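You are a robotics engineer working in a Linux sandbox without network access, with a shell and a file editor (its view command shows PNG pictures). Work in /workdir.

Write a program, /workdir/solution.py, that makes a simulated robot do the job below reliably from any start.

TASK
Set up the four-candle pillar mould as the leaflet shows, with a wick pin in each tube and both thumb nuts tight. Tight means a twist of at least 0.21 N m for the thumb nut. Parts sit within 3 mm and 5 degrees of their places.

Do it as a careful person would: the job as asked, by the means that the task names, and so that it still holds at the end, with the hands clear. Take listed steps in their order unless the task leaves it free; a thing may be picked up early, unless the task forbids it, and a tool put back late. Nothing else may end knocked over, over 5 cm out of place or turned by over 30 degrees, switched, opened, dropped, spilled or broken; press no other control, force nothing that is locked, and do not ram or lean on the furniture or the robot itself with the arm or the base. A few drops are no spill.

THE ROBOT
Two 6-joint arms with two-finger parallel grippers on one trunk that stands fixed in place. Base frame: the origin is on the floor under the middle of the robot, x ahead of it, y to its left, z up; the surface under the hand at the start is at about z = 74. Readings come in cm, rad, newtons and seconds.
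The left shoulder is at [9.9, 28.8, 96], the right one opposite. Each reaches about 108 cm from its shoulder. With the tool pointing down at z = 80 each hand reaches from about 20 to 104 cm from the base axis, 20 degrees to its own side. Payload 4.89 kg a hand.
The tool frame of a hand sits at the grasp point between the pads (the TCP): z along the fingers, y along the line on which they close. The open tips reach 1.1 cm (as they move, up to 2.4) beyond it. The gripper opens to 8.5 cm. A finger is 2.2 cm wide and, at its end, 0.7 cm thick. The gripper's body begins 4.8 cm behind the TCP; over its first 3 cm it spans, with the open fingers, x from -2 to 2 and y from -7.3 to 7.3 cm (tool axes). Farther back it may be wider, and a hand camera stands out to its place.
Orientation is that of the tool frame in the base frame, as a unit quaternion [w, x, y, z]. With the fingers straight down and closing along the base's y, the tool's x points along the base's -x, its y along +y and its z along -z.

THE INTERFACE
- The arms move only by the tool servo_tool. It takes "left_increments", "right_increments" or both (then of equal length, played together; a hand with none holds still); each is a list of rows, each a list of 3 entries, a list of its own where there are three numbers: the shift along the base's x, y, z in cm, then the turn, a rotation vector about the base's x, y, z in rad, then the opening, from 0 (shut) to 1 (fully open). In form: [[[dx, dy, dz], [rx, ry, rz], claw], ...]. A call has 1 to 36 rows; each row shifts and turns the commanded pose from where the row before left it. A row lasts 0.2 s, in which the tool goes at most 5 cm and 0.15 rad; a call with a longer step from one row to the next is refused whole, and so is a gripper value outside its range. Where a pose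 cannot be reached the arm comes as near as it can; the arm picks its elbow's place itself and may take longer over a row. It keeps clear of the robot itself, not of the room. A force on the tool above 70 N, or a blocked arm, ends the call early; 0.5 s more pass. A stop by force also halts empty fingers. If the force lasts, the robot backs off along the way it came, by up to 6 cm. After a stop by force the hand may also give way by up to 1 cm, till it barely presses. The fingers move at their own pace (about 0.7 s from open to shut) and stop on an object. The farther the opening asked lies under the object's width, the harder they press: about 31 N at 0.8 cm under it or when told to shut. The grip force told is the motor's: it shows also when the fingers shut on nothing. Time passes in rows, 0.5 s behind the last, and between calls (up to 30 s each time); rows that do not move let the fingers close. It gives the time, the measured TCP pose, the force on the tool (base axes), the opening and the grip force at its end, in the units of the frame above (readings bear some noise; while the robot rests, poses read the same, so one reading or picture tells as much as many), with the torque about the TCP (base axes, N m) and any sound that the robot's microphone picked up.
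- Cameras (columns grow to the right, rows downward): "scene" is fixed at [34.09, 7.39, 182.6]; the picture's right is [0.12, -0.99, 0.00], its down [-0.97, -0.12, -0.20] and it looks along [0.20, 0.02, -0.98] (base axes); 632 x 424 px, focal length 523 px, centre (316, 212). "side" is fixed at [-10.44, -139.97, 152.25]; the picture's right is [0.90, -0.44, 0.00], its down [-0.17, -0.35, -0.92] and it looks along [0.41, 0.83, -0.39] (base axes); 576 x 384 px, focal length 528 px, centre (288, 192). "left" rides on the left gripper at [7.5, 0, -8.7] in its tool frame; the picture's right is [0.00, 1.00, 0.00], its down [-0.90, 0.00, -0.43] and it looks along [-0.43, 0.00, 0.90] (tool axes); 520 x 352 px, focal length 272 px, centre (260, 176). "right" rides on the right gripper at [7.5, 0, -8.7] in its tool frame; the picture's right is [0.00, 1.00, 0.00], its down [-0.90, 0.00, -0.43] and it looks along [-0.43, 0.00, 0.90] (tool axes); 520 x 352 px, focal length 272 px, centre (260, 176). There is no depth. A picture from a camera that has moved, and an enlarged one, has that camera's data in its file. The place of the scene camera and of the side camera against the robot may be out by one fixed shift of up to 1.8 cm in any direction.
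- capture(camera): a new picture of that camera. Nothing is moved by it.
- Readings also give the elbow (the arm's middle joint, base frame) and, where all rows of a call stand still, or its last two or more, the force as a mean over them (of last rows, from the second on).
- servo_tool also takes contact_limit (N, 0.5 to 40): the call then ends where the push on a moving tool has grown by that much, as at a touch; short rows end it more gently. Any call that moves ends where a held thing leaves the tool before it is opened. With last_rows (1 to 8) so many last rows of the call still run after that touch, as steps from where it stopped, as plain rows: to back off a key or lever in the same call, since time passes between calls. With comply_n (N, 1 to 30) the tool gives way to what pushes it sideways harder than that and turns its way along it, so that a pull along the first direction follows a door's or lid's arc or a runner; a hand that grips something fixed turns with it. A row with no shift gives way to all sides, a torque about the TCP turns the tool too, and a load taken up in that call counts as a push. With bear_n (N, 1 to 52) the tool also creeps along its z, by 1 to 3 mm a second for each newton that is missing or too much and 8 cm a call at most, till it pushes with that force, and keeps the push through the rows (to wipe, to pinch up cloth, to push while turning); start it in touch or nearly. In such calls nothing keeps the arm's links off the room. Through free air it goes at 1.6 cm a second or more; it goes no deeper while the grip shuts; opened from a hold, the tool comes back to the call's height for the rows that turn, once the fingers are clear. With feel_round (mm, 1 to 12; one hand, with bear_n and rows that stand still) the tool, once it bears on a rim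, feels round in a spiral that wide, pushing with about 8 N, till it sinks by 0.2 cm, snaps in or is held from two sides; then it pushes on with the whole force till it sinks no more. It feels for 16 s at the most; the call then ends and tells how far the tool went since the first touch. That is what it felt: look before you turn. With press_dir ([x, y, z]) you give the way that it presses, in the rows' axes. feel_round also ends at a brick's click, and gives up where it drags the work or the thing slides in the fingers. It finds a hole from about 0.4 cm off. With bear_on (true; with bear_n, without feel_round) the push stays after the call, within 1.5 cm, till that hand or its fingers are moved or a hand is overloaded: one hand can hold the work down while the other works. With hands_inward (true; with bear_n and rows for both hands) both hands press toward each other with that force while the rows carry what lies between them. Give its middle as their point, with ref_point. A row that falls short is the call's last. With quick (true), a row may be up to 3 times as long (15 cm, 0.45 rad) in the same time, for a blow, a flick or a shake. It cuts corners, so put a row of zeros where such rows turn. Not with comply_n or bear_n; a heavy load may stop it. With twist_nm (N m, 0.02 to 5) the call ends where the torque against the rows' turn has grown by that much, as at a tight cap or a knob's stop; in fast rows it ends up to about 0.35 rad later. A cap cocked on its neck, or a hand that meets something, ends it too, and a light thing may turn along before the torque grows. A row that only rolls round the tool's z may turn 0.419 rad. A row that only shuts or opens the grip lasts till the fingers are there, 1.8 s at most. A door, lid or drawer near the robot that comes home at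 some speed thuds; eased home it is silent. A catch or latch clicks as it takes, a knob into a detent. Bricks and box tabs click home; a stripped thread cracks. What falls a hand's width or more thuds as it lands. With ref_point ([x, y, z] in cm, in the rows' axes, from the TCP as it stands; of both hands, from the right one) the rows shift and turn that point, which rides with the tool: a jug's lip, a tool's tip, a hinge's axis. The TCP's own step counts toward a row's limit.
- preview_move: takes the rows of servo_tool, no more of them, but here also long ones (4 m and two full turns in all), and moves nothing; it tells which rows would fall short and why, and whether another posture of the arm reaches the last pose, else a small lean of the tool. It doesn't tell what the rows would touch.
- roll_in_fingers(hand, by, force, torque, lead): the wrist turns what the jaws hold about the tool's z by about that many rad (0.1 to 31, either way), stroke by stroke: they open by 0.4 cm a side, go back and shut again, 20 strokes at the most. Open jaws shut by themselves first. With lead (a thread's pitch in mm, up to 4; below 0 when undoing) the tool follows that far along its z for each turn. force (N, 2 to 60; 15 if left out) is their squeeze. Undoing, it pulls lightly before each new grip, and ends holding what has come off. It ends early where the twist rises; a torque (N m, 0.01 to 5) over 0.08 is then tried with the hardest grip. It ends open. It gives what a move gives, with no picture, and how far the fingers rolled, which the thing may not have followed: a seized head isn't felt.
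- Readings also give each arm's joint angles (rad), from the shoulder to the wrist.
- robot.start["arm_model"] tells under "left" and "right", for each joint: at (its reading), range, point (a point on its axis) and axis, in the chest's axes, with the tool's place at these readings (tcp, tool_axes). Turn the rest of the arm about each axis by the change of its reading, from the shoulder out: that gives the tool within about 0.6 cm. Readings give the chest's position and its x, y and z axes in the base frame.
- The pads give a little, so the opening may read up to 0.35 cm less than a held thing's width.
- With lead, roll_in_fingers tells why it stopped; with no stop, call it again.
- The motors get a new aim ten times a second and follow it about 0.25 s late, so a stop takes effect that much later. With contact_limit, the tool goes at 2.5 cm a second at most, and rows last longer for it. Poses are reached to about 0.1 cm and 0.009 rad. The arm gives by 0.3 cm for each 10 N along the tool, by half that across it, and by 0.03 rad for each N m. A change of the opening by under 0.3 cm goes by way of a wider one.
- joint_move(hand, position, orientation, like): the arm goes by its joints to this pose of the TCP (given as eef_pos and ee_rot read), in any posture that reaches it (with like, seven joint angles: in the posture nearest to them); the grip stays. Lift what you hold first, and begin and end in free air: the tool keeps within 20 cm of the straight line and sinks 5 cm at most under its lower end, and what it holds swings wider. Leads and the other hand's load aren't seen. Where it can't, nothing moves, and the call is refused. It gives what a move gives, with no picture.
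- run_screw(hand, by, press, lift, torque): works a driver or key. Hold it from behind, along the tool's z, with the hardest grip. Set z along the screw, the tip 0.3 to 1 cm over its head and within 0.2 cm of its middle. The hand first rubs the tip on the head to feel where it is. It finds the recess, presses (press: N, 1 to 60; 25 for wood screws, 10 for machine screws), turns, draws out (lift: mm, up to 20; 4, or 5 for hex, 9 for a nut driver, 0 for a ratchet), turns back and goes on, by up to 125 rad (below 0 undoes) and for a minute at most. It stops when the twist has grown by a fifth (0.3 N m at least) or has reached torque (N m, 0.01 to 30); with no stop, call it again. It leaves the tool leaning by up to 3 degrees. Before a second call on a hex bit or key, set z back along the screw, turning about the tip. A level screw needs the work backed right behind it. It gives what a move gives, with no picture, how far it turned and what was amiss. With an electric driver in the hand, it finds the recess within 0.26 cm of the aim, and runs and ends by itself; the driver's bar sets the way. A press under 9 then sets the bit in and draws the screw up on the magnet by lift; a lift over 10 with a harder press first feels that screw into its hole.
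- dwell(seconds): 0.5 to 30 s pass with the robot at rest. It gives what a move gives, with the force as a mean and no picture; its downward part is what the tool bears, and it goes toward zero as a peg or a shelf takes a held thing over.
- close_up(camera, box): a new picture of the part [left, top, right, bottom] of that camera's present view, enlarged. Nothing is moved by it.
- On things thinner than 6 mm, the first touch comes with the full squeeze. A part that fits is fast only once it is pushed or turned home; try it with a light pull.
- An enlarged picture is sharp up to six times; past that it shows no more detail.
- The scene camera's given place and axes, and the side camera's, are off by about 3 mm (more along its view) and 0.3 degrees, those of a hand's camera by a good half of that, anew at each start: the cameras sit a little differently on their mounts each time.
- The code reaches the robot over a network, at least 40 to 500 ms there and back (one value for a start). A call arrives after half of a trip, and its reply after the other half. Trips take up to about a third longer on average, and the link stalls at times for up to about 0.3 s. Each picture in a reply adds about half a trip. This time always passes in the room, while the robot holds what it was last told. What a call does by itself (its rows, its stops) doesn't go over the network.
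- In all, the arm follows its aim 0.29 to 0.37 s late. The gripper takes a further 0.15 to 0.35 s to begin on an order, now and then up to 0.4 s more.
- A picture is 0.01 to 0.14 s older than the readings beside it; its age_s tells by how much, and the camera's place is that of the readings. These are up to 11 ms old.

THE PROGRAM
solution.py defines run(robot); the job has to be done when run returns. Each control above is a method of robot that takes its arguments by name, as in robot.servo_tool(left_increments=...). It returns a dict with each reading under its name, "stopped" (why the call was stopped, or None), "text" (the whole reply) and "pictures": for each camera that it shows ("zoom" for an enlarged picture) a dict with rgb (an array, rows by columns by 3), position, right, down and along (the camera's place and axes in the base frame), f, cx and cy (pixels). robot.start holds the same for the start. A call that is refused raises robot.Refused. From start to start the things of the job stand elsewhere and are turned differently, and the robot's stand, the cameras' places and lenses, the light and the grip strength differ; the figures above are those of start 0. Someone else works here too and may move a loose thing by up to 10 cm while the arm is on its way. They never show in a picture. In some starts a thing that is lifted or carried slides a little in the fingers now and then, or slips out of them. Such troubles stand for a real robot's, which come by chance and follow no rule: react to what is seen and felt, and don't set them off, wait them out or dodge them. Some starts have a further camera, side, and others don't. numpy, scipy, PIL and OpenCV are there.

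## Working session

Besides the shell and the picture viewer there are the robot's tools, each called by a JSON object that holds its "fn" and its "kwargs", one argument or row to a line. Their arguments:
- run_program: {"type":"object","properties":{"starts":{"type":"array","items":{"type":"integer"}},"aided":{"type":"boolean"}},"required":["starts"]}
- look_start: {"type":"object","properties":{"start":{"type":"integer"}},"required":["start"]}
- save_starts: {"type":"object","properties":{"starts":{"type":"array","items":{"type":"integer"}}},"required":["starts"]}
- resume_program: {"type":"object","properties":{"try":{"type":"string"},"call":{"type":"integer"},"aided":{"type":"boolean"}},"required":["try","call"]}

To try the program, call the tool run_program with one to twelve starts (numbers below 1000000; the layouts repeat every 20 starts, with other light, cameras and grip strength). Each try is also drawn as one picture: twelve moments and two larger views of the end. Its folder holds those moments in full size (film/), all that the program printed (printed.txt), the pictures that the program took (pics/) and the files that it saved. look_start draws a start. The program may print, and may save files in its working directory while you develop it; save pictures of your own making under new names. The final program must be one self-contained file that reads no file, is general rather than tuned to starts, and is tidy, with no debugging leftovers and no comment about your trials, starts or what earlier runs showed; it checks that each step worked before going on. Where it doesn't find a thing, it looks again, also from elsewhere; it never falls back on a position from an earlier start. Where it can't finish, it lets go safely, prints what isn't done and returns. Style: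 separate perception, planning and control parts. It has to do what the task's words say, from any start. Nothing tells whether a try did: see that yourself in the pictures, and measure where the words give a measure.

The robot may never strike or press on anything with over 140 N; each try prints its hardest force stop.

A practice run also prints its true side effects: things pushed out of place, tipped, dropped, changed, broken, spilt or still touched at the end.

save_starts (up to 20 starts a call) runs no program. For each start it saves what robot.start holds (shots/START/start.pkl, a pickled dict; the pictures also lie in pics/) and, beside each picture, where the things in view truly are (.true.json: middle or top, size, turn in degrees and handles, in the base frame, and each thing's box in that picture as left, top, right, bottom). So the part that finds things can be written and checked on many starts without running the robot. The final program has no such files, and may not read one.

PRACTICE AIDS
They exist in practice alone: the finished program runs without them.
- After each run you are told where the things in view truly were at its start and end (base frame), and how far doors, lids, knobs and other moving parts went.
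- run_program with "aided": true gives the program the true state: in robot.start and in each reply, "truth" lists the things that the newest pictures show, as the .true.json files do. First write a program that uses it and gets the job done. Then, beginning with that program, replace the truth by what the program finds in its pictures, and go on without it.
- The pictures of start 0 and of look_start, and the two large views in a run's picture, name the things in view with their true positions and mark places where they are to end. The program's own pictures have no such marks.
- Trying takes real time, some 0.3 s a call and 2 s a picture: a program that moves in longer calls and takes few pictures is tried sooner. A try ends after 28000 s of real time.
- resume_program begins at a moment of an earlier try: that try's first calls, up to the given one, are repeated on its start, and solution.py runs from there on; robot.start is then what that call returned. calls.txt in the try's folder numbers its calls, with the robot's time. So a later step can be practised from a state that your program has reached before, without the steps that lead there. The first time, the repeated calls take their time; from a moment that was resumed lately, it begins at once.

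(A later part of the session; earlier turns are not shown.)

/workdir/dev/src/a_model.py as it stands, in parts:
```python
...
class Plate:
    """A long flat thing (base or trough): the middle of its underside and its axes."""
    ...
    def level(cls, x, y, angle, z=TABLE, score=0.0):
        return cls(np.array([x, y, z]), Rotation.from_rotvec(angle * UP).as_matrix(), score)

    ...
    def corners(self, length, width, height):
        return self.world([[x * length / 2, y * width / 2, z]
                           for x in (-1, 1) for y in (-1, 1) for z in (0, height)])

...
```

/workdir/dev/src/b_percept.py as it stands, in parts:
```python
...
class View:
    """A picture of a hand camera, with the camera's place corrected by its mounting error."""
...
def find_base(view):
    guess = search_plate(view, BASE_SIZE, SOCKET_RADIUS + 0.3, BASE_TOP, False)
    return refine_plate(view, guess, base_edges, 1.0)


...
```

View /workdir/dev/m.png

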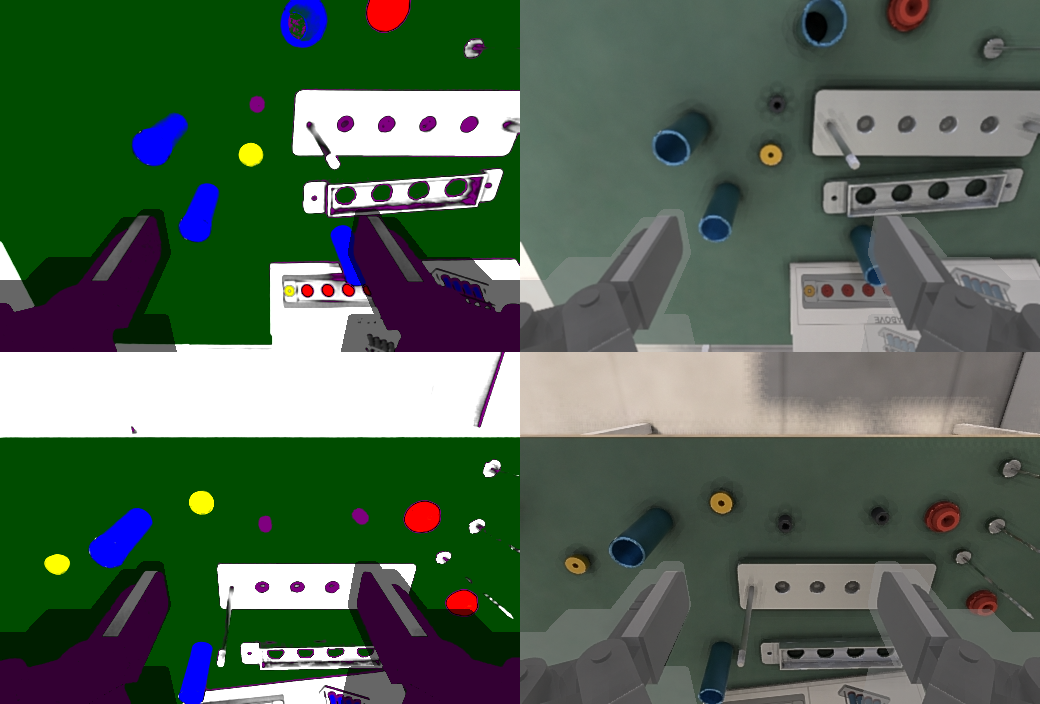

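```bash
cd /workdir; ls; ls dev dev/src; wc -l dev/src/*; cat dev/src/a_model.py
```

```text
dev
pics
runs
shots
solution.py
start0
dev:
cal1.npy
cal2.npy
calt.py
ctl.py
exp.py
lib.py
load.py
m.png
m2.png
m3.png
m_scene0.png
m_scene1.png
mk.sh
mont.py
sh.py
src
t1.py

dev/src:
a_model.py
b_percept.py
  194 dev/src/a_model.py
  368 dev/src/b_percept.py
  562 total
"""Sets up the four-candle pillar mould in the order of its leaflet.

Wick pins, seals, tubes, pouring trough, spacer sleeves, thumb nuts. Lengths are in cm and
angles in rad, in the robot's base frame. The file has four parts: the shapes of the kit and
of the gripper, perception, planning, and control.
"""
from dataclasses import dataclass, field, replace
from functools import cached_property

import cv2
import numpy as np
from scipy import ndimage
from scipy.spatial.transform import Rotation

# =============================================================================================
# Shapes
# =============================================================================================

TABLE = 74.0
UP = np.array([0.0, 0.0, 1.0])


@dataclass(frozen=True)
class Kind:
    """A round part, measured along its axis from its foot."""
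    name: str
    count: int
    colour: str
    pieces: tuple       # frusta: lower radius, upper radius, lower height, upper height
    rings: tuple        # sharp circles seen from above: radius, height, +1 if brighter inside
    channel: int        # colour channel in which the rings stand out
    width: float        # where the fingers hold it
    tips: float         # height of the finger tips when they hold it

    @property
    def height(self):
        return self.pieces[-1][3]

    @property
    def radius(self):
        return self.pieces[0][0]


PIN = Kind("wick pin", 4, "bright", ((1.1, 1.1, 0, 0.8), (0.15, 0.15, 0.8, 13.2)),
           ((1.1, 0.8, 1),), 0, 0.3, 10.4)
SEAL = Kind("seal", 4, "red", ((2.2, 2.2, 0, 0.8), (1.68, 1.68, 0.8, 1.6), (1.68, 1.46, 1.6, 2.0)),
            ((1.46, 2.0, 1), (0.91, 2.0, -1)), 0, 3.35, 0.95)
TUBE = Kind("tube", 4, "blue", ((2.0, 2.0, 0, 9.0),),
            ((1.99, 9.0, 1), (1.70, 9.0, -1)), 2, 4.0, 6.6)
SPACER = Kind("spacer sleeve", 2, "dark", ((0.95, 0.95, 0, 2.0),),
              ((0.95, 2.0, -1), (0.44, 1.9, -1)), 1, 1.9, 0.6)
NUT = Kind("thumb nut", 2, "yellow", ((1.5, 1.5, 0, 1.6),),
           ((1.43, 1.6, 1), (0.43, 1.6, -1)), 0, 3.0, 0.3)
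KINDS = (PIN, SEAL, TUBE, SPACER, NUT)

BASE_SIZE = (29.6, 8.6)
BASE_TOP = TABLE + 1.6
SOCKETS = (-8.1, -2.7, 2.7, 8.1)
SOCKET_RADIUS = 1.15
STUDS = (-12.8, 12.8)
STUD_RADIUS = 0.4
STUD_TOP = TABLE + 15.05

TROUGH_SIZE = (28.6, 5.4)
TROUGH_FLOOR = 0.9
TROUGH_HEIGHT = 2.2
TROUGH_WALLS = 21.8
TROUGH_HOLE = 1.6
EAR_HOLE = 0.46

CAMERA_AT = np.array([7.52, 0.03, -8.73])
CAMERA_AXES = np.array([[0.0, 1.0, 0.0], [-0.9027, 0.0, -0.4302], [-0.4302, 0.0, 0.9027]]).T
FULL_GAP = 8.5


def tip_reach(gap):
    """How far the finger tips stand beyond the TCP at this opening."""
    return float(np.interp(gap, (0, 2.1, 3.4, 4.7, 6.0, 7.3, 8.5),
                           (2.4, 2.39, 2.3, 2.14, 1.88, 1.53, 1.08)))


def finger_boxes(gap):
    """Both fingers with their links, as boxes (low corner, high corner) in the tool frame."""
    tip, pad = tip_reach(gap), gap / 2
    link = max(6.7, pad + 3.05)
    one = np.array([[[-1.1, pad, tip - 3.8], [1.1, pad + 0.72, tip]],
                    [[-1.1, pad, tip - 4.0], [1.1, pad + 1.3, tip - 0.55]],
                    [[-1.95, pad - 0.3, tip - 5.6], [1.95, pad + 1.8, tip - 3.8]],
                    [[-1.5, pad - 0.6, tip - 5.6], [1.5, pad + 3.5, tip - 4.2]],
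                    [[-1.95, pad / 2, tip - 7.2], [1.95, (pad + 3.5 + link) / 2, tip - 5.6]],
                    [[-1.95, 1.0, -9.0], [1.95, link, tip - 7.2]]])
    return np.concatenate([one, np.sort(one * [1, -1, 1], axis=1)])


def gripper_boxes(gap):
    """The fingers, the body, the wrist, the camera and the box that lies opposite to it."""
    rest = [[[-2.0, -4.3, -10.5], [2.0, 4.3, -4.8]],
            [[-4.5, -4.5, -30.0], [4.5, 4.5, -10.3]],
            [[-5.6, -1.6, -12.6], [-3.0, 1.6, -8.6]],
            [[3.5, -1.4, -13.0], [10.0, 1.4, -8.6]]]
    return np.concatenate([finger_boxes(gap), rest])


def unit(v):
    return v / np.linalg.norm(v, axis=-1, keepdims=True)


def heading(angle):
    return np.array([np.cos(angle), np.sin(angle), 0.0])


def flat_distance(a, b):
    return float(np.hypot(a[0] - b[0], a[1] - b[1]))


def spokes(axis, count):
    """Unit vectors all round an axis."""
    first = unit(np.cross(axis, [0.6, 0.8, 0.0] if abs(axis[2]) > 0.7 else UP))
    angles = np.linspace(0, 2 * np.pi, count, endpoint=False)[:, None]
    return np.cos(angles) * first + np.sin(angles) * np.cross(axis, first)


@dataclass
class Part:
    """A round part somewhere: the middle of its foot and the direction of its axis."""
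    kind: Kind
    foot: np.ndarray
    axis: np.ndarray = field(default_factory=UP.copy)
    score: float = 0.0

    @property
    def upright(self):
        return self.axis[2] > 0.9

    @property
    def middle(self):
        return self.at(self.kind.height / 2)

    def at(self, height):
        return self.foot + height * self.axis

    def hulls(self, count=24):
        """The corner points of each convex piece."""
        around = spokes(self.axis, count)
        return [np.vstack([self.at(z0) + r0 * around, self.at(z1) + r1 * around])
                for r0, r1, z0, z1 in self.kind.pieces]

    def surface(self):
        around = spokes(self.axis, 12)
        return np.vstack([self.at(z0 + t * (z1 - z0)) + (r0 + t * (r1 - r0)) * around
                          for r0, r1, z0, z1 in self.kind.pieces
                          for t in np.linspace(0, 1, int((z1 - z0) / 0.7) + 2)])


@dataclass
class Plate:
    """A long flat thing (base or trough): the middle of its underside and its axes."""
    foot: np.ndarray
    axes: np.ndarray
    score: float = 0.0

    @classmethod
    def level(cls, x, y, angle, z=TABLE, score=0.0):
        return cls(np.array([x, y, z]), Rotation.from_rotvec(angle * UP).as_matrix(), score)

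    @property
    def angle(self):
        return float(np.arctan2(self.axes[1, 0], self.axes[0, 0]))

    def world(self, local):
        return self.foot + np.asarray(local, float) @ self.axes.T

    def local(self, world):
        return (np.asarray(world, float) - self.foot) @ self.axes

    def spot(self, along, z):
        """The point at height z over the long middle line."""
        return self.world([along, 0.0, z - self.foot[2]])

    def corners(self, length, width, height):
        return self.world([[x * length / 2, y * width / 2, z]
                           for x in (-1, 1) for y in (-1, 1) for z in (0, height)])

    def grid(self, length, width, height, step=0.7):
        x, y = np.meshgrid(np.linspace(-length / 2, length / 2, int(length / step) + 2),
                           np.linspace(-width / 2, width / 2, int(width / step) + 2))
        return self.world(np.c_[x.ravel(), y.ravel(), np.full(x.size, height)])


def stud_hulls(base):
    around = STUD_RADIUS * spokes(UP, 12)
    return [np.vstack([base.spot(s, BASE_TOP) + around, base.spot(s, STUD_TOP) + around])
            for s in STUDS]
```

```bash
cd /workdir; cat dev/src/b_percept.py
```

```text
# =============================================================================================
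# Perception
# =============================================================================================

TABLE_COLOUR = np.array([79.0, 100.0, 87.0])


def ramp(x, low, high):
    return np.clip((x - low) / (high - low), 0, 1)


class View:
    """A picture of a hand camera, with the camera's place corrected by its mounting error."""

    def __init__(self, picture, gap, mount=np.zeros(6)):
        self.rgb = np.asarray(picture["rgb"], np.float32)
        self.gap = gap
        self.focal = float(picture["f"])
        self.centre = np.array([picture["cx"], picture["cy"]], float)
        self.told_position = np.array(picture["position"], float)
        self.told_axes = Rotation.from_matrix(
            np.array([picture[k] for k in ("right", "down", "along")], float).T).as_matrix()
        self.tool_axes = self.told_axes @ CAMERA_AXES.T
        self.tool_position = self.told_position - self.tool_axes @ CAMERA_AT
        self.remount(mount)

    def remount(self, mount):
        self.position = self.told_position + self.told_axes @ mount[:3]
        self.axes = self.told_axes @ Rotation.from_rotvec(mount[3:]).as_matrix()

    def depth(self, points):
        return (np.asarray(points) - self.position) @ self.axes[:, 2]

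    def project(self, points):
        local = (np.asarray(points) - self.position) @ self.axes
        return self.centre + self.focal * local[..., :2] / np.maximum(local[..., 2:], 0.3)

    def on_level(self, pixels, z):
        """Where the rays through these pixels meet the height z."""
        rays = (np.asarray(pixels) - self.centre) / self.focal @ self.axes[:, :2].T + self.axes[:, 2]
        return self.position + rays * (z - self.position[2]) / np.minimum(rays[..., 2:], -0.02)

    def sample(self, image, pixels, outside=0.0):
        return ndimage.map_coordinates(image, [pixels[..., 1] - 0.5, pixels[..., 0] - 0.5],
                                       order=1, cval=outside)

    def draw(self, hulls, grow=0, origin=(0, 0), shape=None):
        """A mask of these convex bodies, in the whole picture or in a window of it."""
        mask = np.zeros(shape or self.rgb.shape[:2], np.uint8)
        for hull in hulls:
            if self.depth(hull).max() > 1:
                pixels = np.clip(self.project(hull) - origin - 0.5, -2000, 2000)
                cv2.fillConvexPoly(mask, cv2.convexHull(np.int32(pixels * 16)), 1, shift=4)
        return grown(mask, grow)

    @cached_property
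    def open_view(self):
        """1 where the hand's own fingers don't stand in the way."""
        pick = np.array([[i, j, k] for i in (0, 1) for j in (0, 1) for k in (0, 1)])
        hulls = [self.tool_position + box[pick, [0, 1, 2]] @ self.tool_axes.T
                 for box in finger_boxes(self.gap)]
        return 1 - self.draw(hulls, grow=int(self.focal / 70)).astype(np.float32)

    def sees(self, points):
        return self.sample(self.open_view, self.project(points)) > 0.9

    @cached_property
    def colours(self):
        """How much each pixel has of each colour, after a white balance on the green table."""
        smooth = cv2.GaussianBlur(self.rgb, (0, 0), 0.6)
        r, g, b = smooth.transpose(2, 0, 1)
        table = (g > 1.1 * r) & (g < 1.6 * r) & (g > 1.03 * b) & (g < 1.35 * b) & (g > 35)
        if table.mean() > 0.03:
            smooth = smooth * np.float32(TABLE_COLOUR / np.median(smooth[table], axis=0))
        r, g, b = smooth.transpose(2, 0, 1)
        total = r + g + b + 15
        red = ramp((r - g) / total, 0.1, 0.25) * ramp((g - b) / total, 0.17, 0.11)
        yellow = ramp((np.minimum(r, g) - b) / total, 0.06, 0.15)
        blue = ramp((b - r) / total, 0.09, 0.17)
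        plain = ramp((r - g) / total, 0.1, 0.05) * (1 - yellow) * (1 - blue)
        green = ramp((g - (r + b) / 2) / total, 0.012, 0.042)
        return {"red": red, "yellow": yellow, "blue": blue, "green": plain * green,
                "bright": plain * ramp(r, 90, 125) * (1 - green ** 2),
                "dark": plain * (1 - green) * ramp(g, 100, 80)}

    def level_map(self, image, z, centre, half, step):
        """The image as it lies at height z, on a square grid (rows along x) about centre."""
        ticks = np.arange(-half, half + step / 2, step)
        x, y = np.meshgrid(centre[0] + ticks, centre[1] + ticks, indexing="ij")
        pixels = self.project(np.stack([x, y, np.full_like(x, z)], axis=-1))
        return self.sample(image, pixels).astype(np.float32)


def grown(mask, pixels):
    if pixels < 1:
        return mask
    return cv2.dilate(mask, cv2.getStructuringElement(cv2.MORPH_ELLIPSE, (2 * pixels + 1,) * 2))


# ---- fitting a model's edges to a picture ---------------------------------------------------

@dataclass
class Edges:
    """Points on edges, each with a tangent and a direction in which the picture gets darker."""
    points: np.ndarray
    tangents: np.ndarray
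    darker: np.ndarray

    @classmethod
    def ring(cls, centre, axis, radius, sign, count=48):
        around = spokes(axis, count)
        return cls(centre + radius * around, np.cross(axis, around), sign * around)

    @classmethod
    def line(cls, start, end, darker, count):
        points = np.linspace(start, end, count)
        return cls(points, np.tile(unit(end - start), (count, 1)), np.tile(darker, (count, 1)))

    @classmethod
    def join(cls, many):
        return cls(*(np.vstack([getattr(e, name) for e in many])
                     for name in ("points", "tangents", "darker")))


def find_edges(view, image, edges, reach, least, usable=None):
    """The sharpest step in the image near each model point: pixels, normals and validity."""
    pixels = view.project(edges.points)
    along = unit(view.project(edges.points + 0.01 * edges.tangents) - pixels)
    normals = along[:, ::-1] * [1, -1]
    side = ((view.project(edges.points + 0.01 * edges.darker) - pixels) * normals).sum(1)
    normals = normals * np.where(side < 0, -1, 1)[:, None]
    step = 0.25
    offsets = np.arange(-reach - 2, reach + 2.01, step)
    profiles = view.sample(image, pixels[:, None] + offsets[:, None] * normals[:, None], np.nan)
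    fall = -ndimage.gaussian_filter1d(profiles, 0.7 / step, axis=1, order=1, mode="nearest") / step
    fall = np.nan_to_num(fall)
    inner = np.abs(offsets) <= reach
    peak = np.argmax(np.where(inner, fall, -np.inf), axis=1)
    before, top, after = (fall[np.arange(len(peak)), peak + k] for k in (-1, 0, 1))
    shift = np.clip(0.5 * (before - after) / np.minimum(before - 2 * top + after, -1e-6), -1, 1)
    found = pixels + (offsets[peak] + step * shift)[:, None] * normals
    visible = view.sample(view.open_view if usable is None else usable, pixels) > 0.9
    return found, normals, visible & (top > least) & (top >= before) & (top >= after), visible


def solve(residuals, start, spread, centre=None, scale=0.4, rounds=6):
    """Robust least squares in pixels; spread is how far each unknown may be from centre."""
    x = np.array(start, float)
    centre = x.copy() if centre is None else centre
    spread = np.asarray(spread, float)
    for _ in range(rounds):
        r = residuals(x)
        jacobian = np.stack([(residuals(x + h) - r) / h.sum()
                             for h in np.diag(np.minimum(spread * 0.01, 1e-3))], axis=1)
        weighted = jacobian.T / (scale ** 2 + r ** 2)
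        x -= np.linalg.solve(weighted @ jacobian + np.diag(spread ** -2.0),
                             weighted @ r + (x - centre) / spread ** 2)
    return x


def fit_edges(view, image, model, start, spread, reaches, least=2.5, usable=None):
    """Moves model(x) onto the image's edges. Gives x, and the share of edge points that agree."""
    x = start = np.array(start, float)
    for reach in reaches:
        found, normals, good, visible = find_edges(view, image, model(x), reach, least, usable)
        if good.sum() < 8:
            return x, 0.0

        def residuals(y):
            return ((view.project(model(y).points) - found) * normals).sum(1)[good]

        x = solve(residuals, x, spread, start, scale=max(0.4, reach / 5))
    tolerance = 0.5 + view.focal / 1400
    return x, float((np.abs(residuals(x)) < tolerance).sum() / max(visible.sum(), len(good) / 4))


# ---- the round parts ------------------------------------------------------------------------

def ring_edges(part):
    return Edges.join([Edges.ring(part.at(height), part.axis, radius, sign)
                       for radius, height, sign in part.kind.rings])


def coloured_hulls(part):
    """The pieces of a part that show its colour: of a pin, that is the top of its foot."""
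    if part.kind is PIN:
        return [part.at(0.8) + PIN.radius * spokes(part.axis, 24)]
    return part.hulls()


def match_outline(view, colour, usable, part, reach):
    """Slides a part's outline over a colour map. Gives it at its best place, with a score."""
    hulls = coloured_hulls(part)
    pixels = view.project(np.vstack(hulls))
    if view.depth(part.foot) < 4 or np.ptp(pixels, axis=0).max() > 400:
        return replace(part, score=0.0)
    rim = int(np.clip(0.25 * view.focal / view.depth(part.foot), 2, 5))
    low = np.floor(pixels.min(0)).astype(int) - rim - 2
    size = np.ceil(pixels.max(0)).astype(int) + rim + 3 - low
    inside = view.draw(hulls, origin=low, shape=(size[1], size[0]))
    around = (grown(inside, rim) - inside).astype(np.float32)
    inside = inside.astype(np.float32)

    def window(image):
        shift = np.float32([[1, 0, reach - low[0]], [0, 1, reach - low[1]]])
        return cv2.warpAffine(image, shift, tuple(int(s) + 2 * reach for s in size),
                              flags=cv2.INTER_NEAREST)

    def share(template, least):
        seen = cv2.matchTemplate(window(usable), template, cv2.TM_CCORR)
        hit = cv2.matchTemplate(window(colour * usable), template, cv2.TM_CCORR)
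        return hit / np.maximum(seen, least * template.sum() + 1e-6)

    scores = share(inside, 0.85) - share(around, 0.3)
    row, column = np.unravel_index(np.argmax(scores), scores.shape)
    anchor = np.vstack(hulls).mean(0)
    moved = view.on_level(view.project(anchor) + [column - reach, row - reach], anchor[2])
    return replace(part, foot=part.foot + moved - anchor, score=float(scores[row, column]))


def table_around(view, part, usable):
    """The share of green table in a band round the part."""
    inside = view.draw(part.hulls())
    gap = int(np.clip(0.2 * view.focal / view.depth(part.foot), 2, 5))
    band = (grown(inside, 2 * gap) - grown(inside, gap)) * usable
    return float((band * view.colours["green"]).sum() / max(band.sum(), 1))


def standing_parts(view, kind, usable):
    """The parts of one kind that stand upright on the table in this view."""
    colour = view.colours[kind.colour].copy()
    blobs, _ = ndimage.label(grown(np.uint8(colour * usable > 0.5), 1))
    model = Part(kind, np.zeros(3))
    rise = np.vstack(coloured_hulls(model))[:, 2].mean()
    found = []
    for index, box in enumerate(ndimage.find_objects(blobs), 1):
        for _ in range(3):
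            rows, columns = np.nonzero((blobs[box] == index) & (colour[box] > 0.5))
            if len(rows) < 12:
                break
            pixels = np.c_[columns + box[1].start, rows + box[0].start] + 0.5
            foot = view.on_level(pixels.mean(0), TABLE + rise) - rise * UP
            disc = np.pi * (kind.radius * view.focal / view.depth(foot)) ** 2
            if not (0.25 * disc < len(rows) < (2.5 if kind.height < 3 or kind is PIN else 15) * disc
                    and view.depth(foot) < 75):
                break
            part = Part(kind, foot)
            for reach in (int(np.ptp(pixels, axis=0).max() / 2) + 2, 4, 2):
                part = match_outline(view, colour, usable, part, reach)
            if part.score < 0.45:
                break
            if table_around(view, part, usable) > 0.4:
                found.append(part)
            colour[view.draw(coloured_hulls(part), grow=2) > 0] = 0
    return found


def refine_standing(view, part, reach=0.3):
    """Centres an upright part by its rings; the score becomes the share of edges that agree."""
    pixels = reach * view.focal / view.depth(part.at(part.kind.rings[0][1]))
    shift, score = fit_edges(view, view.rgb[..., part.kind.channel],
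                             lambda x: ring_edges(replace(part, foot=part.foot + [*x, 0])),
                             [0, 0], [1, 1], (max(pixels, 2), 2, 1.5), least=1.5)
    return replace(part, foot=part.foot + [*shift, 0], score=score)


# ---- the base and the trough ----------------------------------------------------------------

def outline_edges(plate, length, width, z, long_from=0.0):
    """The sides of a bright rectangle with rounded corners; the long ones from long_from out."""
    x, y = length / 2, width / 2
    lines = []
    for s in (-1, 1):
        lines.append(((s * x, 1 - y), (s * x, y - 1), (s, 0, 0), 16))
        lines += [((t * long_from, s * y), (t * (x - 1), s * y), (0, s, 0),
                   int(2 * (x - long_from)) + 1) for t in (-1, 1)]
    return Edges.join([Edges.line(plate.world([*a, z]), plate.world([*b, z]), plate.axes @ out, n)
                       for a, b, out, n in lines])


def base_edges(base):
    return outline_edges(base, *BASE_SIZE, BASE_TOP - TABLE)


def trough_edges(trough):
    up = trough.axes[:, 2]
    holes = [(s, TROUGH_HOLE, TROUGH_FLOOR - 0.05) for s in SOCKETS]
    holes += [(s, EAR_HOLE, TROUGH_FLOOR) for s in STUDS]
    rings = [Edges.ring(trough.world([s, 0, z]), up, r, -1, int(16 + 10 * r)) for s, r, z in holes]
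    ears = outline_edges(trough, *TROUGH_SIZE, TROUGH_FLOOR, TROUGH_WALLS / 2 + 0.8)
    return Edges.join(rings + [ears])


def search_plate(view, size, holes, z, dark_holes):
    """The best place for a bright rectangle with a row of round holes, at height z."""
    step = 0.4
    centre = view.on_level(view.centre, z)
    half = min(1.1 * (view.position[2] - z), 60) // step * step
    bright = view.level_map(view.colours["bright"] * view.open_view, z, centre, half, step)
    seen = view.level_map(view.open_view, z, centre, half, step)
    evidence = 2 * bright - seen
    x, y = np.meshgrid(*[np.arange(-42, 43) * step] * 2, indexing="ij")
    best = Plate.level(0, 0, 0, score=-1.0)
    for angle in np.radians(np.arange(0, 180, 3)):
        along, across = x * np.cos(angle) + y * np.sin(angle), y * np.cos(angle) - x * np.sin(angle)
        beyond = np.maximum(np.abs(along) - size[0] / 2, np.abs(across) - size[1] / 2)
        hole = np.min([np.hypot(along - s, across) for s in SOCKETS], axis=0) < holes
        face, band = (beyond < -0.2) & ~hole, (beyond > 0.3) & (beyond < 1.3)
        kernel = face / face.sum() - band / band.sum()
        kernel = (kernel + face / face.sum() - hole / hole.sum()) / 4 if dark_holes else kernel / 2
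        scores = cv2.filter2D(evidence, -1, np.float32(kernel), borderType=cv2.BORDER_CONSTANT)
        i, j = np.unravel_index(np.argmax(scores), scores.shape)
        if scores[i, j] > best.score:
            best = Plate.level(centre[0] - half + i * step, centre[1] - half + j * step, angle,
                               score=float(scores[i, j]))
    return best


def refine_plate(view, plate, edges, reach, usable=None, spread=(2, 2, 0.2)):
    """Fits a level plate's place and turn; the score becomes the share of edges that agree."""
    pixels = reach * view.focal / max(view.depth(plate.foot), 15)
    reaches = [r for r in (pixels, pixels / 2) if r > 2.5] + [2.5, 1.5]
    x, score = fit_edges(view, view.rgb.min(axis=2), lambda x: edges(Plate.level(*x, plate.foot[2])),
                         [*plate.foot[:2], plate.angle], spread, reaches, least=6, usable=usable)
    return Plate.level(*x, plate.foot[2], score)


def find_base(view):
    guess = search_plate(view, BASE_SIZE, SOCKET_RADIUS + 0.3, BASE_TOP, False)
    return refine_plate(view, guess, base_edges, 1.0)


def find_trough(view):
    guess = search_plate(view, TROUGH_SIZE, TROUGH_HOLE - 0.2, TABLE + TROUGH_FLOOR, True)
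    return refine_plate(view, guess, trough_edges, 0.7)


def calibrate(views, base):
    """The mounting errors of the hand cameras and the base's place, from views of the base.

    views maps each hand to its views. The last unknown of each camera is the number of pixels
    by which its blur widens bright things.
    """
    hands = list(views)
    start = np.r_[base.foot[:2], base.angle, np.zeros(7 * len(hands))]
    spread = np.r_[2, 2, 0.2, np.tile([0.1, 0.1, 0.1, 0.002, 0.002, 0.002, 0.03], len(hands))]

    def posed(x):
        edges = base_edges(Plate.level(*x[:3]))
        for hand, own in zip(hands, x[3:].reshape(-1, 7)):
            for view in views[hand]:
                view.remount(own[:6])
                yield view, edges, own[6]

    x = start
    for reach in (7, 4, 2, 1.5):
        seen = [find_edges(view, view.rgb.min(axis=2), edges, reach, 6) for view, edges, _ in posed(x)]

        def residuals(y):
            return np.concatenate([((view.project(edges.points) - found) * normals).sum(1)[good] + blur
                                   for (view, edges, blur), (found, normals, good, _)
                                   in zip(posed(y), seen)])

        x = solve(residuals, x, spread, start, scale=max(0.3, reach / 5), rounds=4)
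    error = float(np.median(np.abs(residuals(x))))
    return dict(zip(hands, x[3:].reshape(-1, 7)[:, :6])), Plate.level(*x[:3]), error
```

```bash
cd /workdir; cat dev/ctl.py; cat dev/load.py; cat dev/t1.py; cat dev/mk.sh; cat dev/sh.py
```

```text
import numpy as np, pickle
from scipy.spatial.transform import Rotation as Rot
D=Rot.from_quat([0,1,0,0]); Z=[0,0,0]
def ori(yaw=0,tilt=0,roll=0): return Rot.from_euler('z',yaw,degrees=True)*Rot.from_euler('y',tilt,degrees=True)*Rot.from_euler('x',roll,degrees=True)*D
def log(*a): print(*a,file=open('log.txt','a'))
class B:
    def __init__(s,robot):
        s.robot=robot; s.r=robot.start; s.g={h:0 if s.r[h+'_grasp_force']>5 else min(1,s.r[h+'_finger_gap']/8.5) for h in ('left','right')}; s.shots={}
        s.cmd={h:s.pose(h) for h in s.g}
    def pose(s,h):
        q=s.r[h+'_ee_rot']; return np.array(s.r[h+'_eef_pos']), Rot.from_quat([q[1],q[2],q[3],q[0]])
    def say(s,h,tag=''):
        r=s.r; log(tag,'t',r['t'],r[h+'_eef_pos'],'F',r[h+'_ft_force'],'T',r[h+'_wrist_torque'],'gap',r[h+'_finger_gap'],r[h+'_grasp_force'],[l[:60 if 'changed by as much' in l else 400] for l in r['text'].split('\n') if not l.startswith(('left','right','chest','t:'))])
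    def rows(s,h,rows,**k):
        s.r=s.robot.servo_tool(**{h+'_increments':rows},**k)
        p,R=s.cmd[h]
        for d,w,g in rows: p=p+d; R=Rot.from_rotvec(w)*R
        m=s.pose(h)
        if s.r['stopped'] and 'changed by as much' not in s.r['stopped'] or 'heard' in s.r['text']: s.say(h,'   !')
        s.cmd[h]=m if s.r['stopped'] or np.linalg.norm(p-m[0])>0.6 or k.get('bear_n') or k.get('comply_n') else (p,R)
    def raw(s,h,p,R=None,g=None,step=4,tail=2,**k):
        if g is not None: s.g[h]=g
        p0,R0=s.cmd[h]; R=R0 if R is None else R
        d=np.array(p)-p0; w=(R*R0.inv()).as_rotvec()
        n=int(max(1,np.ceil(np.linalg.norm(d)/step),np.ceil(np.linalg.norm(w)/.14)))
        n=min(n,36-tail)
        s.rows(h,[[list(d/n),list(w/n),s.g[h]]]*n+[[Z,Z,s.g[h]]]*tail,**k)
    def by(s,h,d,**k): s.raw(h,s.cmd[h][0]+d,**k)
    def go(s,h,p,R,g=None,tol=0.06,it=4,step=4):
        p=np.array(p,float); s.cmd[h]=s.pose(h); s.raw(h,p,R,g,step)
        for i in range(it):
            p1,R1=s.pose(h)
            if np.linalg.norm((p-p1)[:2])<tol and abs(p[2]-p1[2])<0.15: break
            s.raw(h,s.cmd[h][0]+0.7*(p-p1),tail=2)
    def grip(s,h,g): s.g[h]=g; s.rows(h,[[Z,Z,g]])
    def cam(s,h):
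        p,R=s.pose(h); a=R.apply([[0,1,0],[-.902,0,-.4317],[-.4317,0,.902]])
        return dict(position=p+R.apply([7.5,0,-8.73]),right=a[0],down=a[1],along=a[2],f=271.7,cx=260,cy=176)
    def keep(s,name,pic,h):
        pic=dict(pic); pic['r']={k:v for k,v in s.r.items() if k not in('pictures',)}; pic['h']=h; s.shots[name]=pic
        pickle.dump(s.shots,open('shots.pkl','wb'))
    def shot(s,h,name): s.keep(name,s.robot.capture(camera=h)['pictures'][h],h)
    def zoom(s,h,P,half,name):
        c=s.cam(h) if h in s.g else s.robot.start['pictures'].get(h) or s.fixed[h]
        d=np.array(P)-c['position']; z=d@c['along']; u=np.array([c['cx']+c['f']*(d@c['right'])/z,c['cy']+c['f']*(d@c['down'])/z])
        W,H=2*c['cx'],2*c['cy']; k=min(6,max(1,H/2/(half*c['f']/z))); w,hh=W/k/2,H/k/2
        u=np.clip(u,[w,hh],[W-w,H-hh])
        s.keep(name,s.robot.close_up(camera=h,box=[float(u[0]-w),float(u[1]-hh),float(u[0]+w),float(u[1]+hh)])['pictures']['zoom'],h)
    def aim(s,h,C,dist,R,**k):
        cam=np.array(C)-R.apply([-.4317,0,.902])*dist; s.go(h,cam-R.apply([7.5,0,-8.73]),R,it=0,**k)
import glob,pickle,json,time
from PIL import Image
exec(''.join(open(f).read() for f in sorted(glob.glob('/workdir/dev/src/[a-e]_*.py'))))
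from lib import tile
np.set_printoptions(suppress=True,linewidth=200,precision=3)
NAME={PIN:'wick pin',SEAL:'mould seal',TUBE:'mould tube',SPACER:'spacer sleeve',NUT:'thumb nut'}
def dots(im,v,P,col=(0,255,255),k=1):
    for q in v.project(P)*k: cv2.circle(im,(int(q[0]),int(q[1])),0,col,1)
from load import *
ims=[]
for s in range(20):
    d=pickle.load(open(f'../shots/{s}/start.pkl','rb')); T=json.load(open(f'../shots/{s}/pics/000_scene.true.json'))['things']
    for h in ('right','left'):
        v=View(d['pictures'][h],8.5); t=time.time()
        out=[]
        if h=='right':
            b=find_base(v); tr=find_trough(v); tt=[x for x in T if 'trough' in x['name']][0]
            out.append(f'base {b.foot[:2].round(1)} {b.angle:.3f} {b.score:.2f} tr {(tr.foot[:2]-tt["centre"][:2]).round(1)} {(np.degrees(tr.angle)-tt["yaw"]+90)%180-90:.1f} {tr.score:.2f}\n     ')
        for k in KINDS:
            for p in standing_parts(v,k,v.open_view):
                e=min(flat_distance(p.foot,x['centre']) for x in T if x['name']==NAME[k]); q=refine_standing(v,p)
                out.append(f'{k.name[:2] if k is not PIN else "p"}{p.score:.1f}/{q.score:.1f}'+(f'!{p.foot[:2].round()}' if e>0.9 and k is not NUT else ''))
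        print(s,h[0],*out,f'{time.time()-t:.1f}s')
        if s in (1,4) and h=='right':
            c=v.colours; im=np.dstack([c['red']+c['yellow']+c['bright']+.5*c['dark'],c['yellow']+c['bright']+.3*c['green'],c['blue']+c['bright']+.5*c['dark']])*(0.4+0.6*v.open_view[...,None])
            ims+=[np.uint8(np.clip(im,0,1)*255),np.uint8(v.rgb*(0.6+0.4*v.open_view[...,None])+60*(1-v.open_view[...,None]))]
Image.fromarray(tile(ims,2)).save('m.png')
#!/bin/bash
cd /workdir; cat dev/ctl.py dev/exp.py > solution.py
import sys,glob
from lib import *
from PIL import ImageDraw
run=sorted(glob.glob('/workdir/runs/*'))[-1] if sys.argv[1]=='-' else glob.glob('/workdir/runs/'+sys.argv[1]+'*')[0]
S=pickle.load(open(run+'/shots.pkl','rb'))
cols=int(sys.argv[2]); sc=float(sys.argv[3]); ks=sys.argv[4:] or list(S)
ims=[]
for k in ks:
    im=Image.fromarray(S[k]['rgb']); im=im.resize((int(520*sc),int(352*sc)),Image.LANCZOS); ImageDraw.Draw(im).text((3,3),k,fill=(255,255,0)); ims.append(np.array(im))
Image.fromarray(tile(ims,cols)).save('/workdir/dev/m.png')
```

View /workdir/start0/pics/000_scene.png

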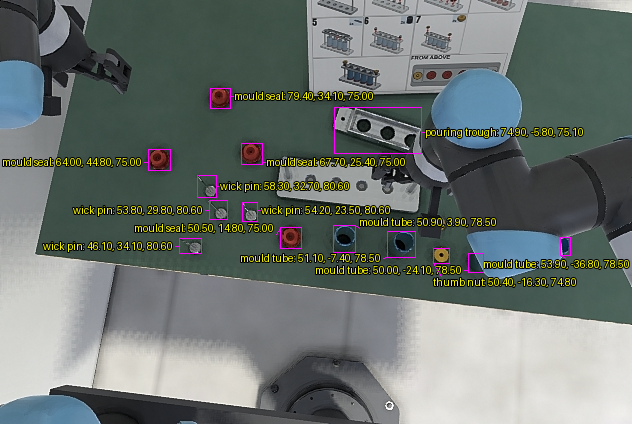

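```bash
cd /workdir/dev; cat > lay.py <<'E'
from load import *
import collections
A=collections.defaultdict(list)
im=np.full((4*330,5*400,3),255,np.uint8)
col={'wick pin':(90,90,90),'mould seal':(200,40,20),'mould tube':(30,80,200),'spacer sleeve':(0,0,0),'thumb nut':(200,170,0)}
for s in range(20):
    T={}
    for f in glob.glob(f'../shots/{s}/pics/*.true.json'):
        for x in json.load(open(f))['things']: T[(x['name'],tuple(np.round(x.get('centre',x.get('top')),1)))]=x
    ox,oy=(s%5)*400,(s//5)*330
    P=lambda p:(int(ox+170-3*p[1]),int(oy+320-3.5*(p[0]-35)))
    d=pickle.load(open(f'../shots/{s}/start.pkl','rb'))
    b=find_base(View(d['pictures']['right'],8.5))
    cv2.fillConvexPoly(im,cv2.convexHull(np.array([P(c) for c in b.corners(*BASE_SIZE,1)])),(180,180,180))
    for (n,c),x in T.items():
        A[n].append(c)
        if n in col: cv2.circle(im,P(c),int(x['size'][0]*1.6),col[n],-1)
        elif 'trough' in n:
            cv2.fillConvexPoly(im,cv2.convexHull(np.array([P(c) for c in Plate.level(c[0],c[1],np.radians(x['yaw'])).corners(*TROUGH_SIZE,1)])),(100,180,180))
        else: print(s,x)
    cv2.putText(im,str(s),(ox+5,oy+20),0,.6,(0,0,0)); cv2.rectangle(im,(ox,oy),(ox+399,oy+329),(0,0,0))
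    print(s,{n:sum(1 for k in T if k[0]==n) for n in col},'side' in d['pictures'],d['left_eef_pos'],d['right_eef_pos'])
for n in A: print(n,len(A[n]),np.min(A[n],0),np.max(A[n],0))
Image.fromarray(im).save('m.png')
E
python3 lay.py
```

```text
0 {'wick pin': 4, 'mould seal': 4, 'mould tube': 4, 'spacer sleeve': 2, 'thumb nut': 1} True [65.98, 45.73, 107.54] [55.78, -5.18, 107.74]
1 {'wick pin': 4, 'mould seal': 4, 'mould tube': 4, 'spacer sleeve': 2, 'thumb nut': 1} True [65.49, 36.96, 107.46] [66.12, -20.3, 101.92]
2 {'wick pin': 4, 'mould seal': 4, 'mould tube': 4, 'spacer sleeve': 2, 'thumb nut': 1} True [68.69, 38.81, 99.74] [58.63, -20.78, 103.9]
3 {'wick pin': 4, 'mould seal': 4, 'mould tube': 4, 'spacer sleeve': 2, 'thumb nut': 1} True [58.99, 30.23, 100.19] [54.53, -12.93, 107.91]
4 {'wick pin': 4, 'mould seal': 4, 'mould tube': 4, 'spacer sleeve': 2, 'thumb nut': 1} True [66.75, 27.54, 106.72] [54.19, -14.35, 100.82]
5 {'wick pin': 4, 'mould seal': 4, 'mould tube': 4, 'spacer sleeve': 2, 'thumb nut': 1} True [46.88, 38.78, 106.25] [55.55, -7.52, 107.64]
6 {'wick pin': 4, 'mould seal': 4, 'mould tube': 4, 'spacer sleeve': 2, 'thumb nut': 1} True [55.91, 28.79, 104.05] [58.59, -23.43, 98.71]
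7 {'wick pin': 4, 'mould seal': 4, 'mould tube': 4, 'spacer sleeve': 2, 'thumb nut': 1} True [54.18, 27.05, 105.89] [54.14, -14.49, 102.6]
8 {'wick pin': 4, 'mould seal': 4, 'mould tube': 4, 'spacer sleeve': 2, 'thumb nut': 1} True [53.08, 18.03, 106.5] [55.4, -24.33, 107.84]
9 {'wick pin': 4, 'mould seal': 4, 'mould tube': 4, 'spacer sleeve': 2, 'thumb nut': 1} True [63.06, 39.02, 108.31] [55.54, -7.52, 104.99]
10 {'wick pin': 4, 'mould seal': 4, 'mould tube': 4, 'spacer sleeve': 2, 'thumb nut': 1} True [62.17, 45.22, 103.64] [58.09, -14.45, 105.2]
11 {'wick pin': 4, 'mould seal': 4, 'mould tube': 4, 'spacer sleeve': 2, 'thumb nut': 1} True [63.48, 27.36, 100.81] [60.65, -27.0, 108.72]
12 {'wick pin': 4, 'mould seal': 4, 'mould tube': 4, 'spacer sleeve': 2, 'thumb nut': 1} True [59.44, 25.2, 108.03] [62.82, -22.25, 101.98]
13 {'wick pin': 4, 'mould seal': 4, 'mould tube': 4, 'spacer sleeve': 2, 'thumb nut': 1} True [70.21, 35.33, 101.3] [64.1, -22.67, 106.06]
14 {'wick pin': 4, 'mould seal': 4, 'mould tube': 4, 'spacer sleeve': 2, 'thumb nut': 1} True [54.16, 30.33, 98.96] [55.06, -10.37, 108.65]
15 {'wick pin': 4, 'mould seal': 4, 'mould tube': 4, 'spacer sleeve': 2, 'thumb nut': 1} True [62.61, 37.05, 106.48] [61.36, -22.99, 101.31]
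16 {'wick pin': 4, 'mould seal': 4, 'mould tube': 4, 'spacer sleeve': 2, 'thumb nut': 1} True [59.92, 38.66, 102.01] [55.12, -10.33, 100.25]
17 {'wick pin': 4, 'mould seal': 4, 'mould tube': 4, 'spacer sleeve': 2, 'thumb nut': 1} True [56.48, 24.78, 108.43] [51.32, -22.55, 100.2]
18 {'wick pin': 4, 'mould seal': 4, 'mould tube': 4, 'spacer sleeve': 2, 'thumb nut': 1} True [68.25, 39.39, 104.78] [55.43, -8.25, 100.49]
19 {'wick pin': 4, 'mould seal': 4, 'mould tube': 4, 'spacer sleeve': 2, 'thumb nut': 1} True [66.76, 42.92, 101.85] [57.32, -24.07, 103.36]
wick pin 80 [46.  -4.2 80.6] [73.2 38.  80.6]
mould seal 80 [ 46.4 -18.2  75. ] [90.7 47.4 75. ]
mould tube 80 [ 49.3 -54.1  78.5] [92.5  3.9 78.5]
pouring trough 20 [ 73.6 -22.7  75.1] [89.2 20.  75.1]
spacer sleeve 40 [ 46.1 -60.6  75. ] [93.3 15.3 75. ]
thumb nut 20 [ 48.2 -41.1  74.8] [80.7 -1.5 74.8]
```

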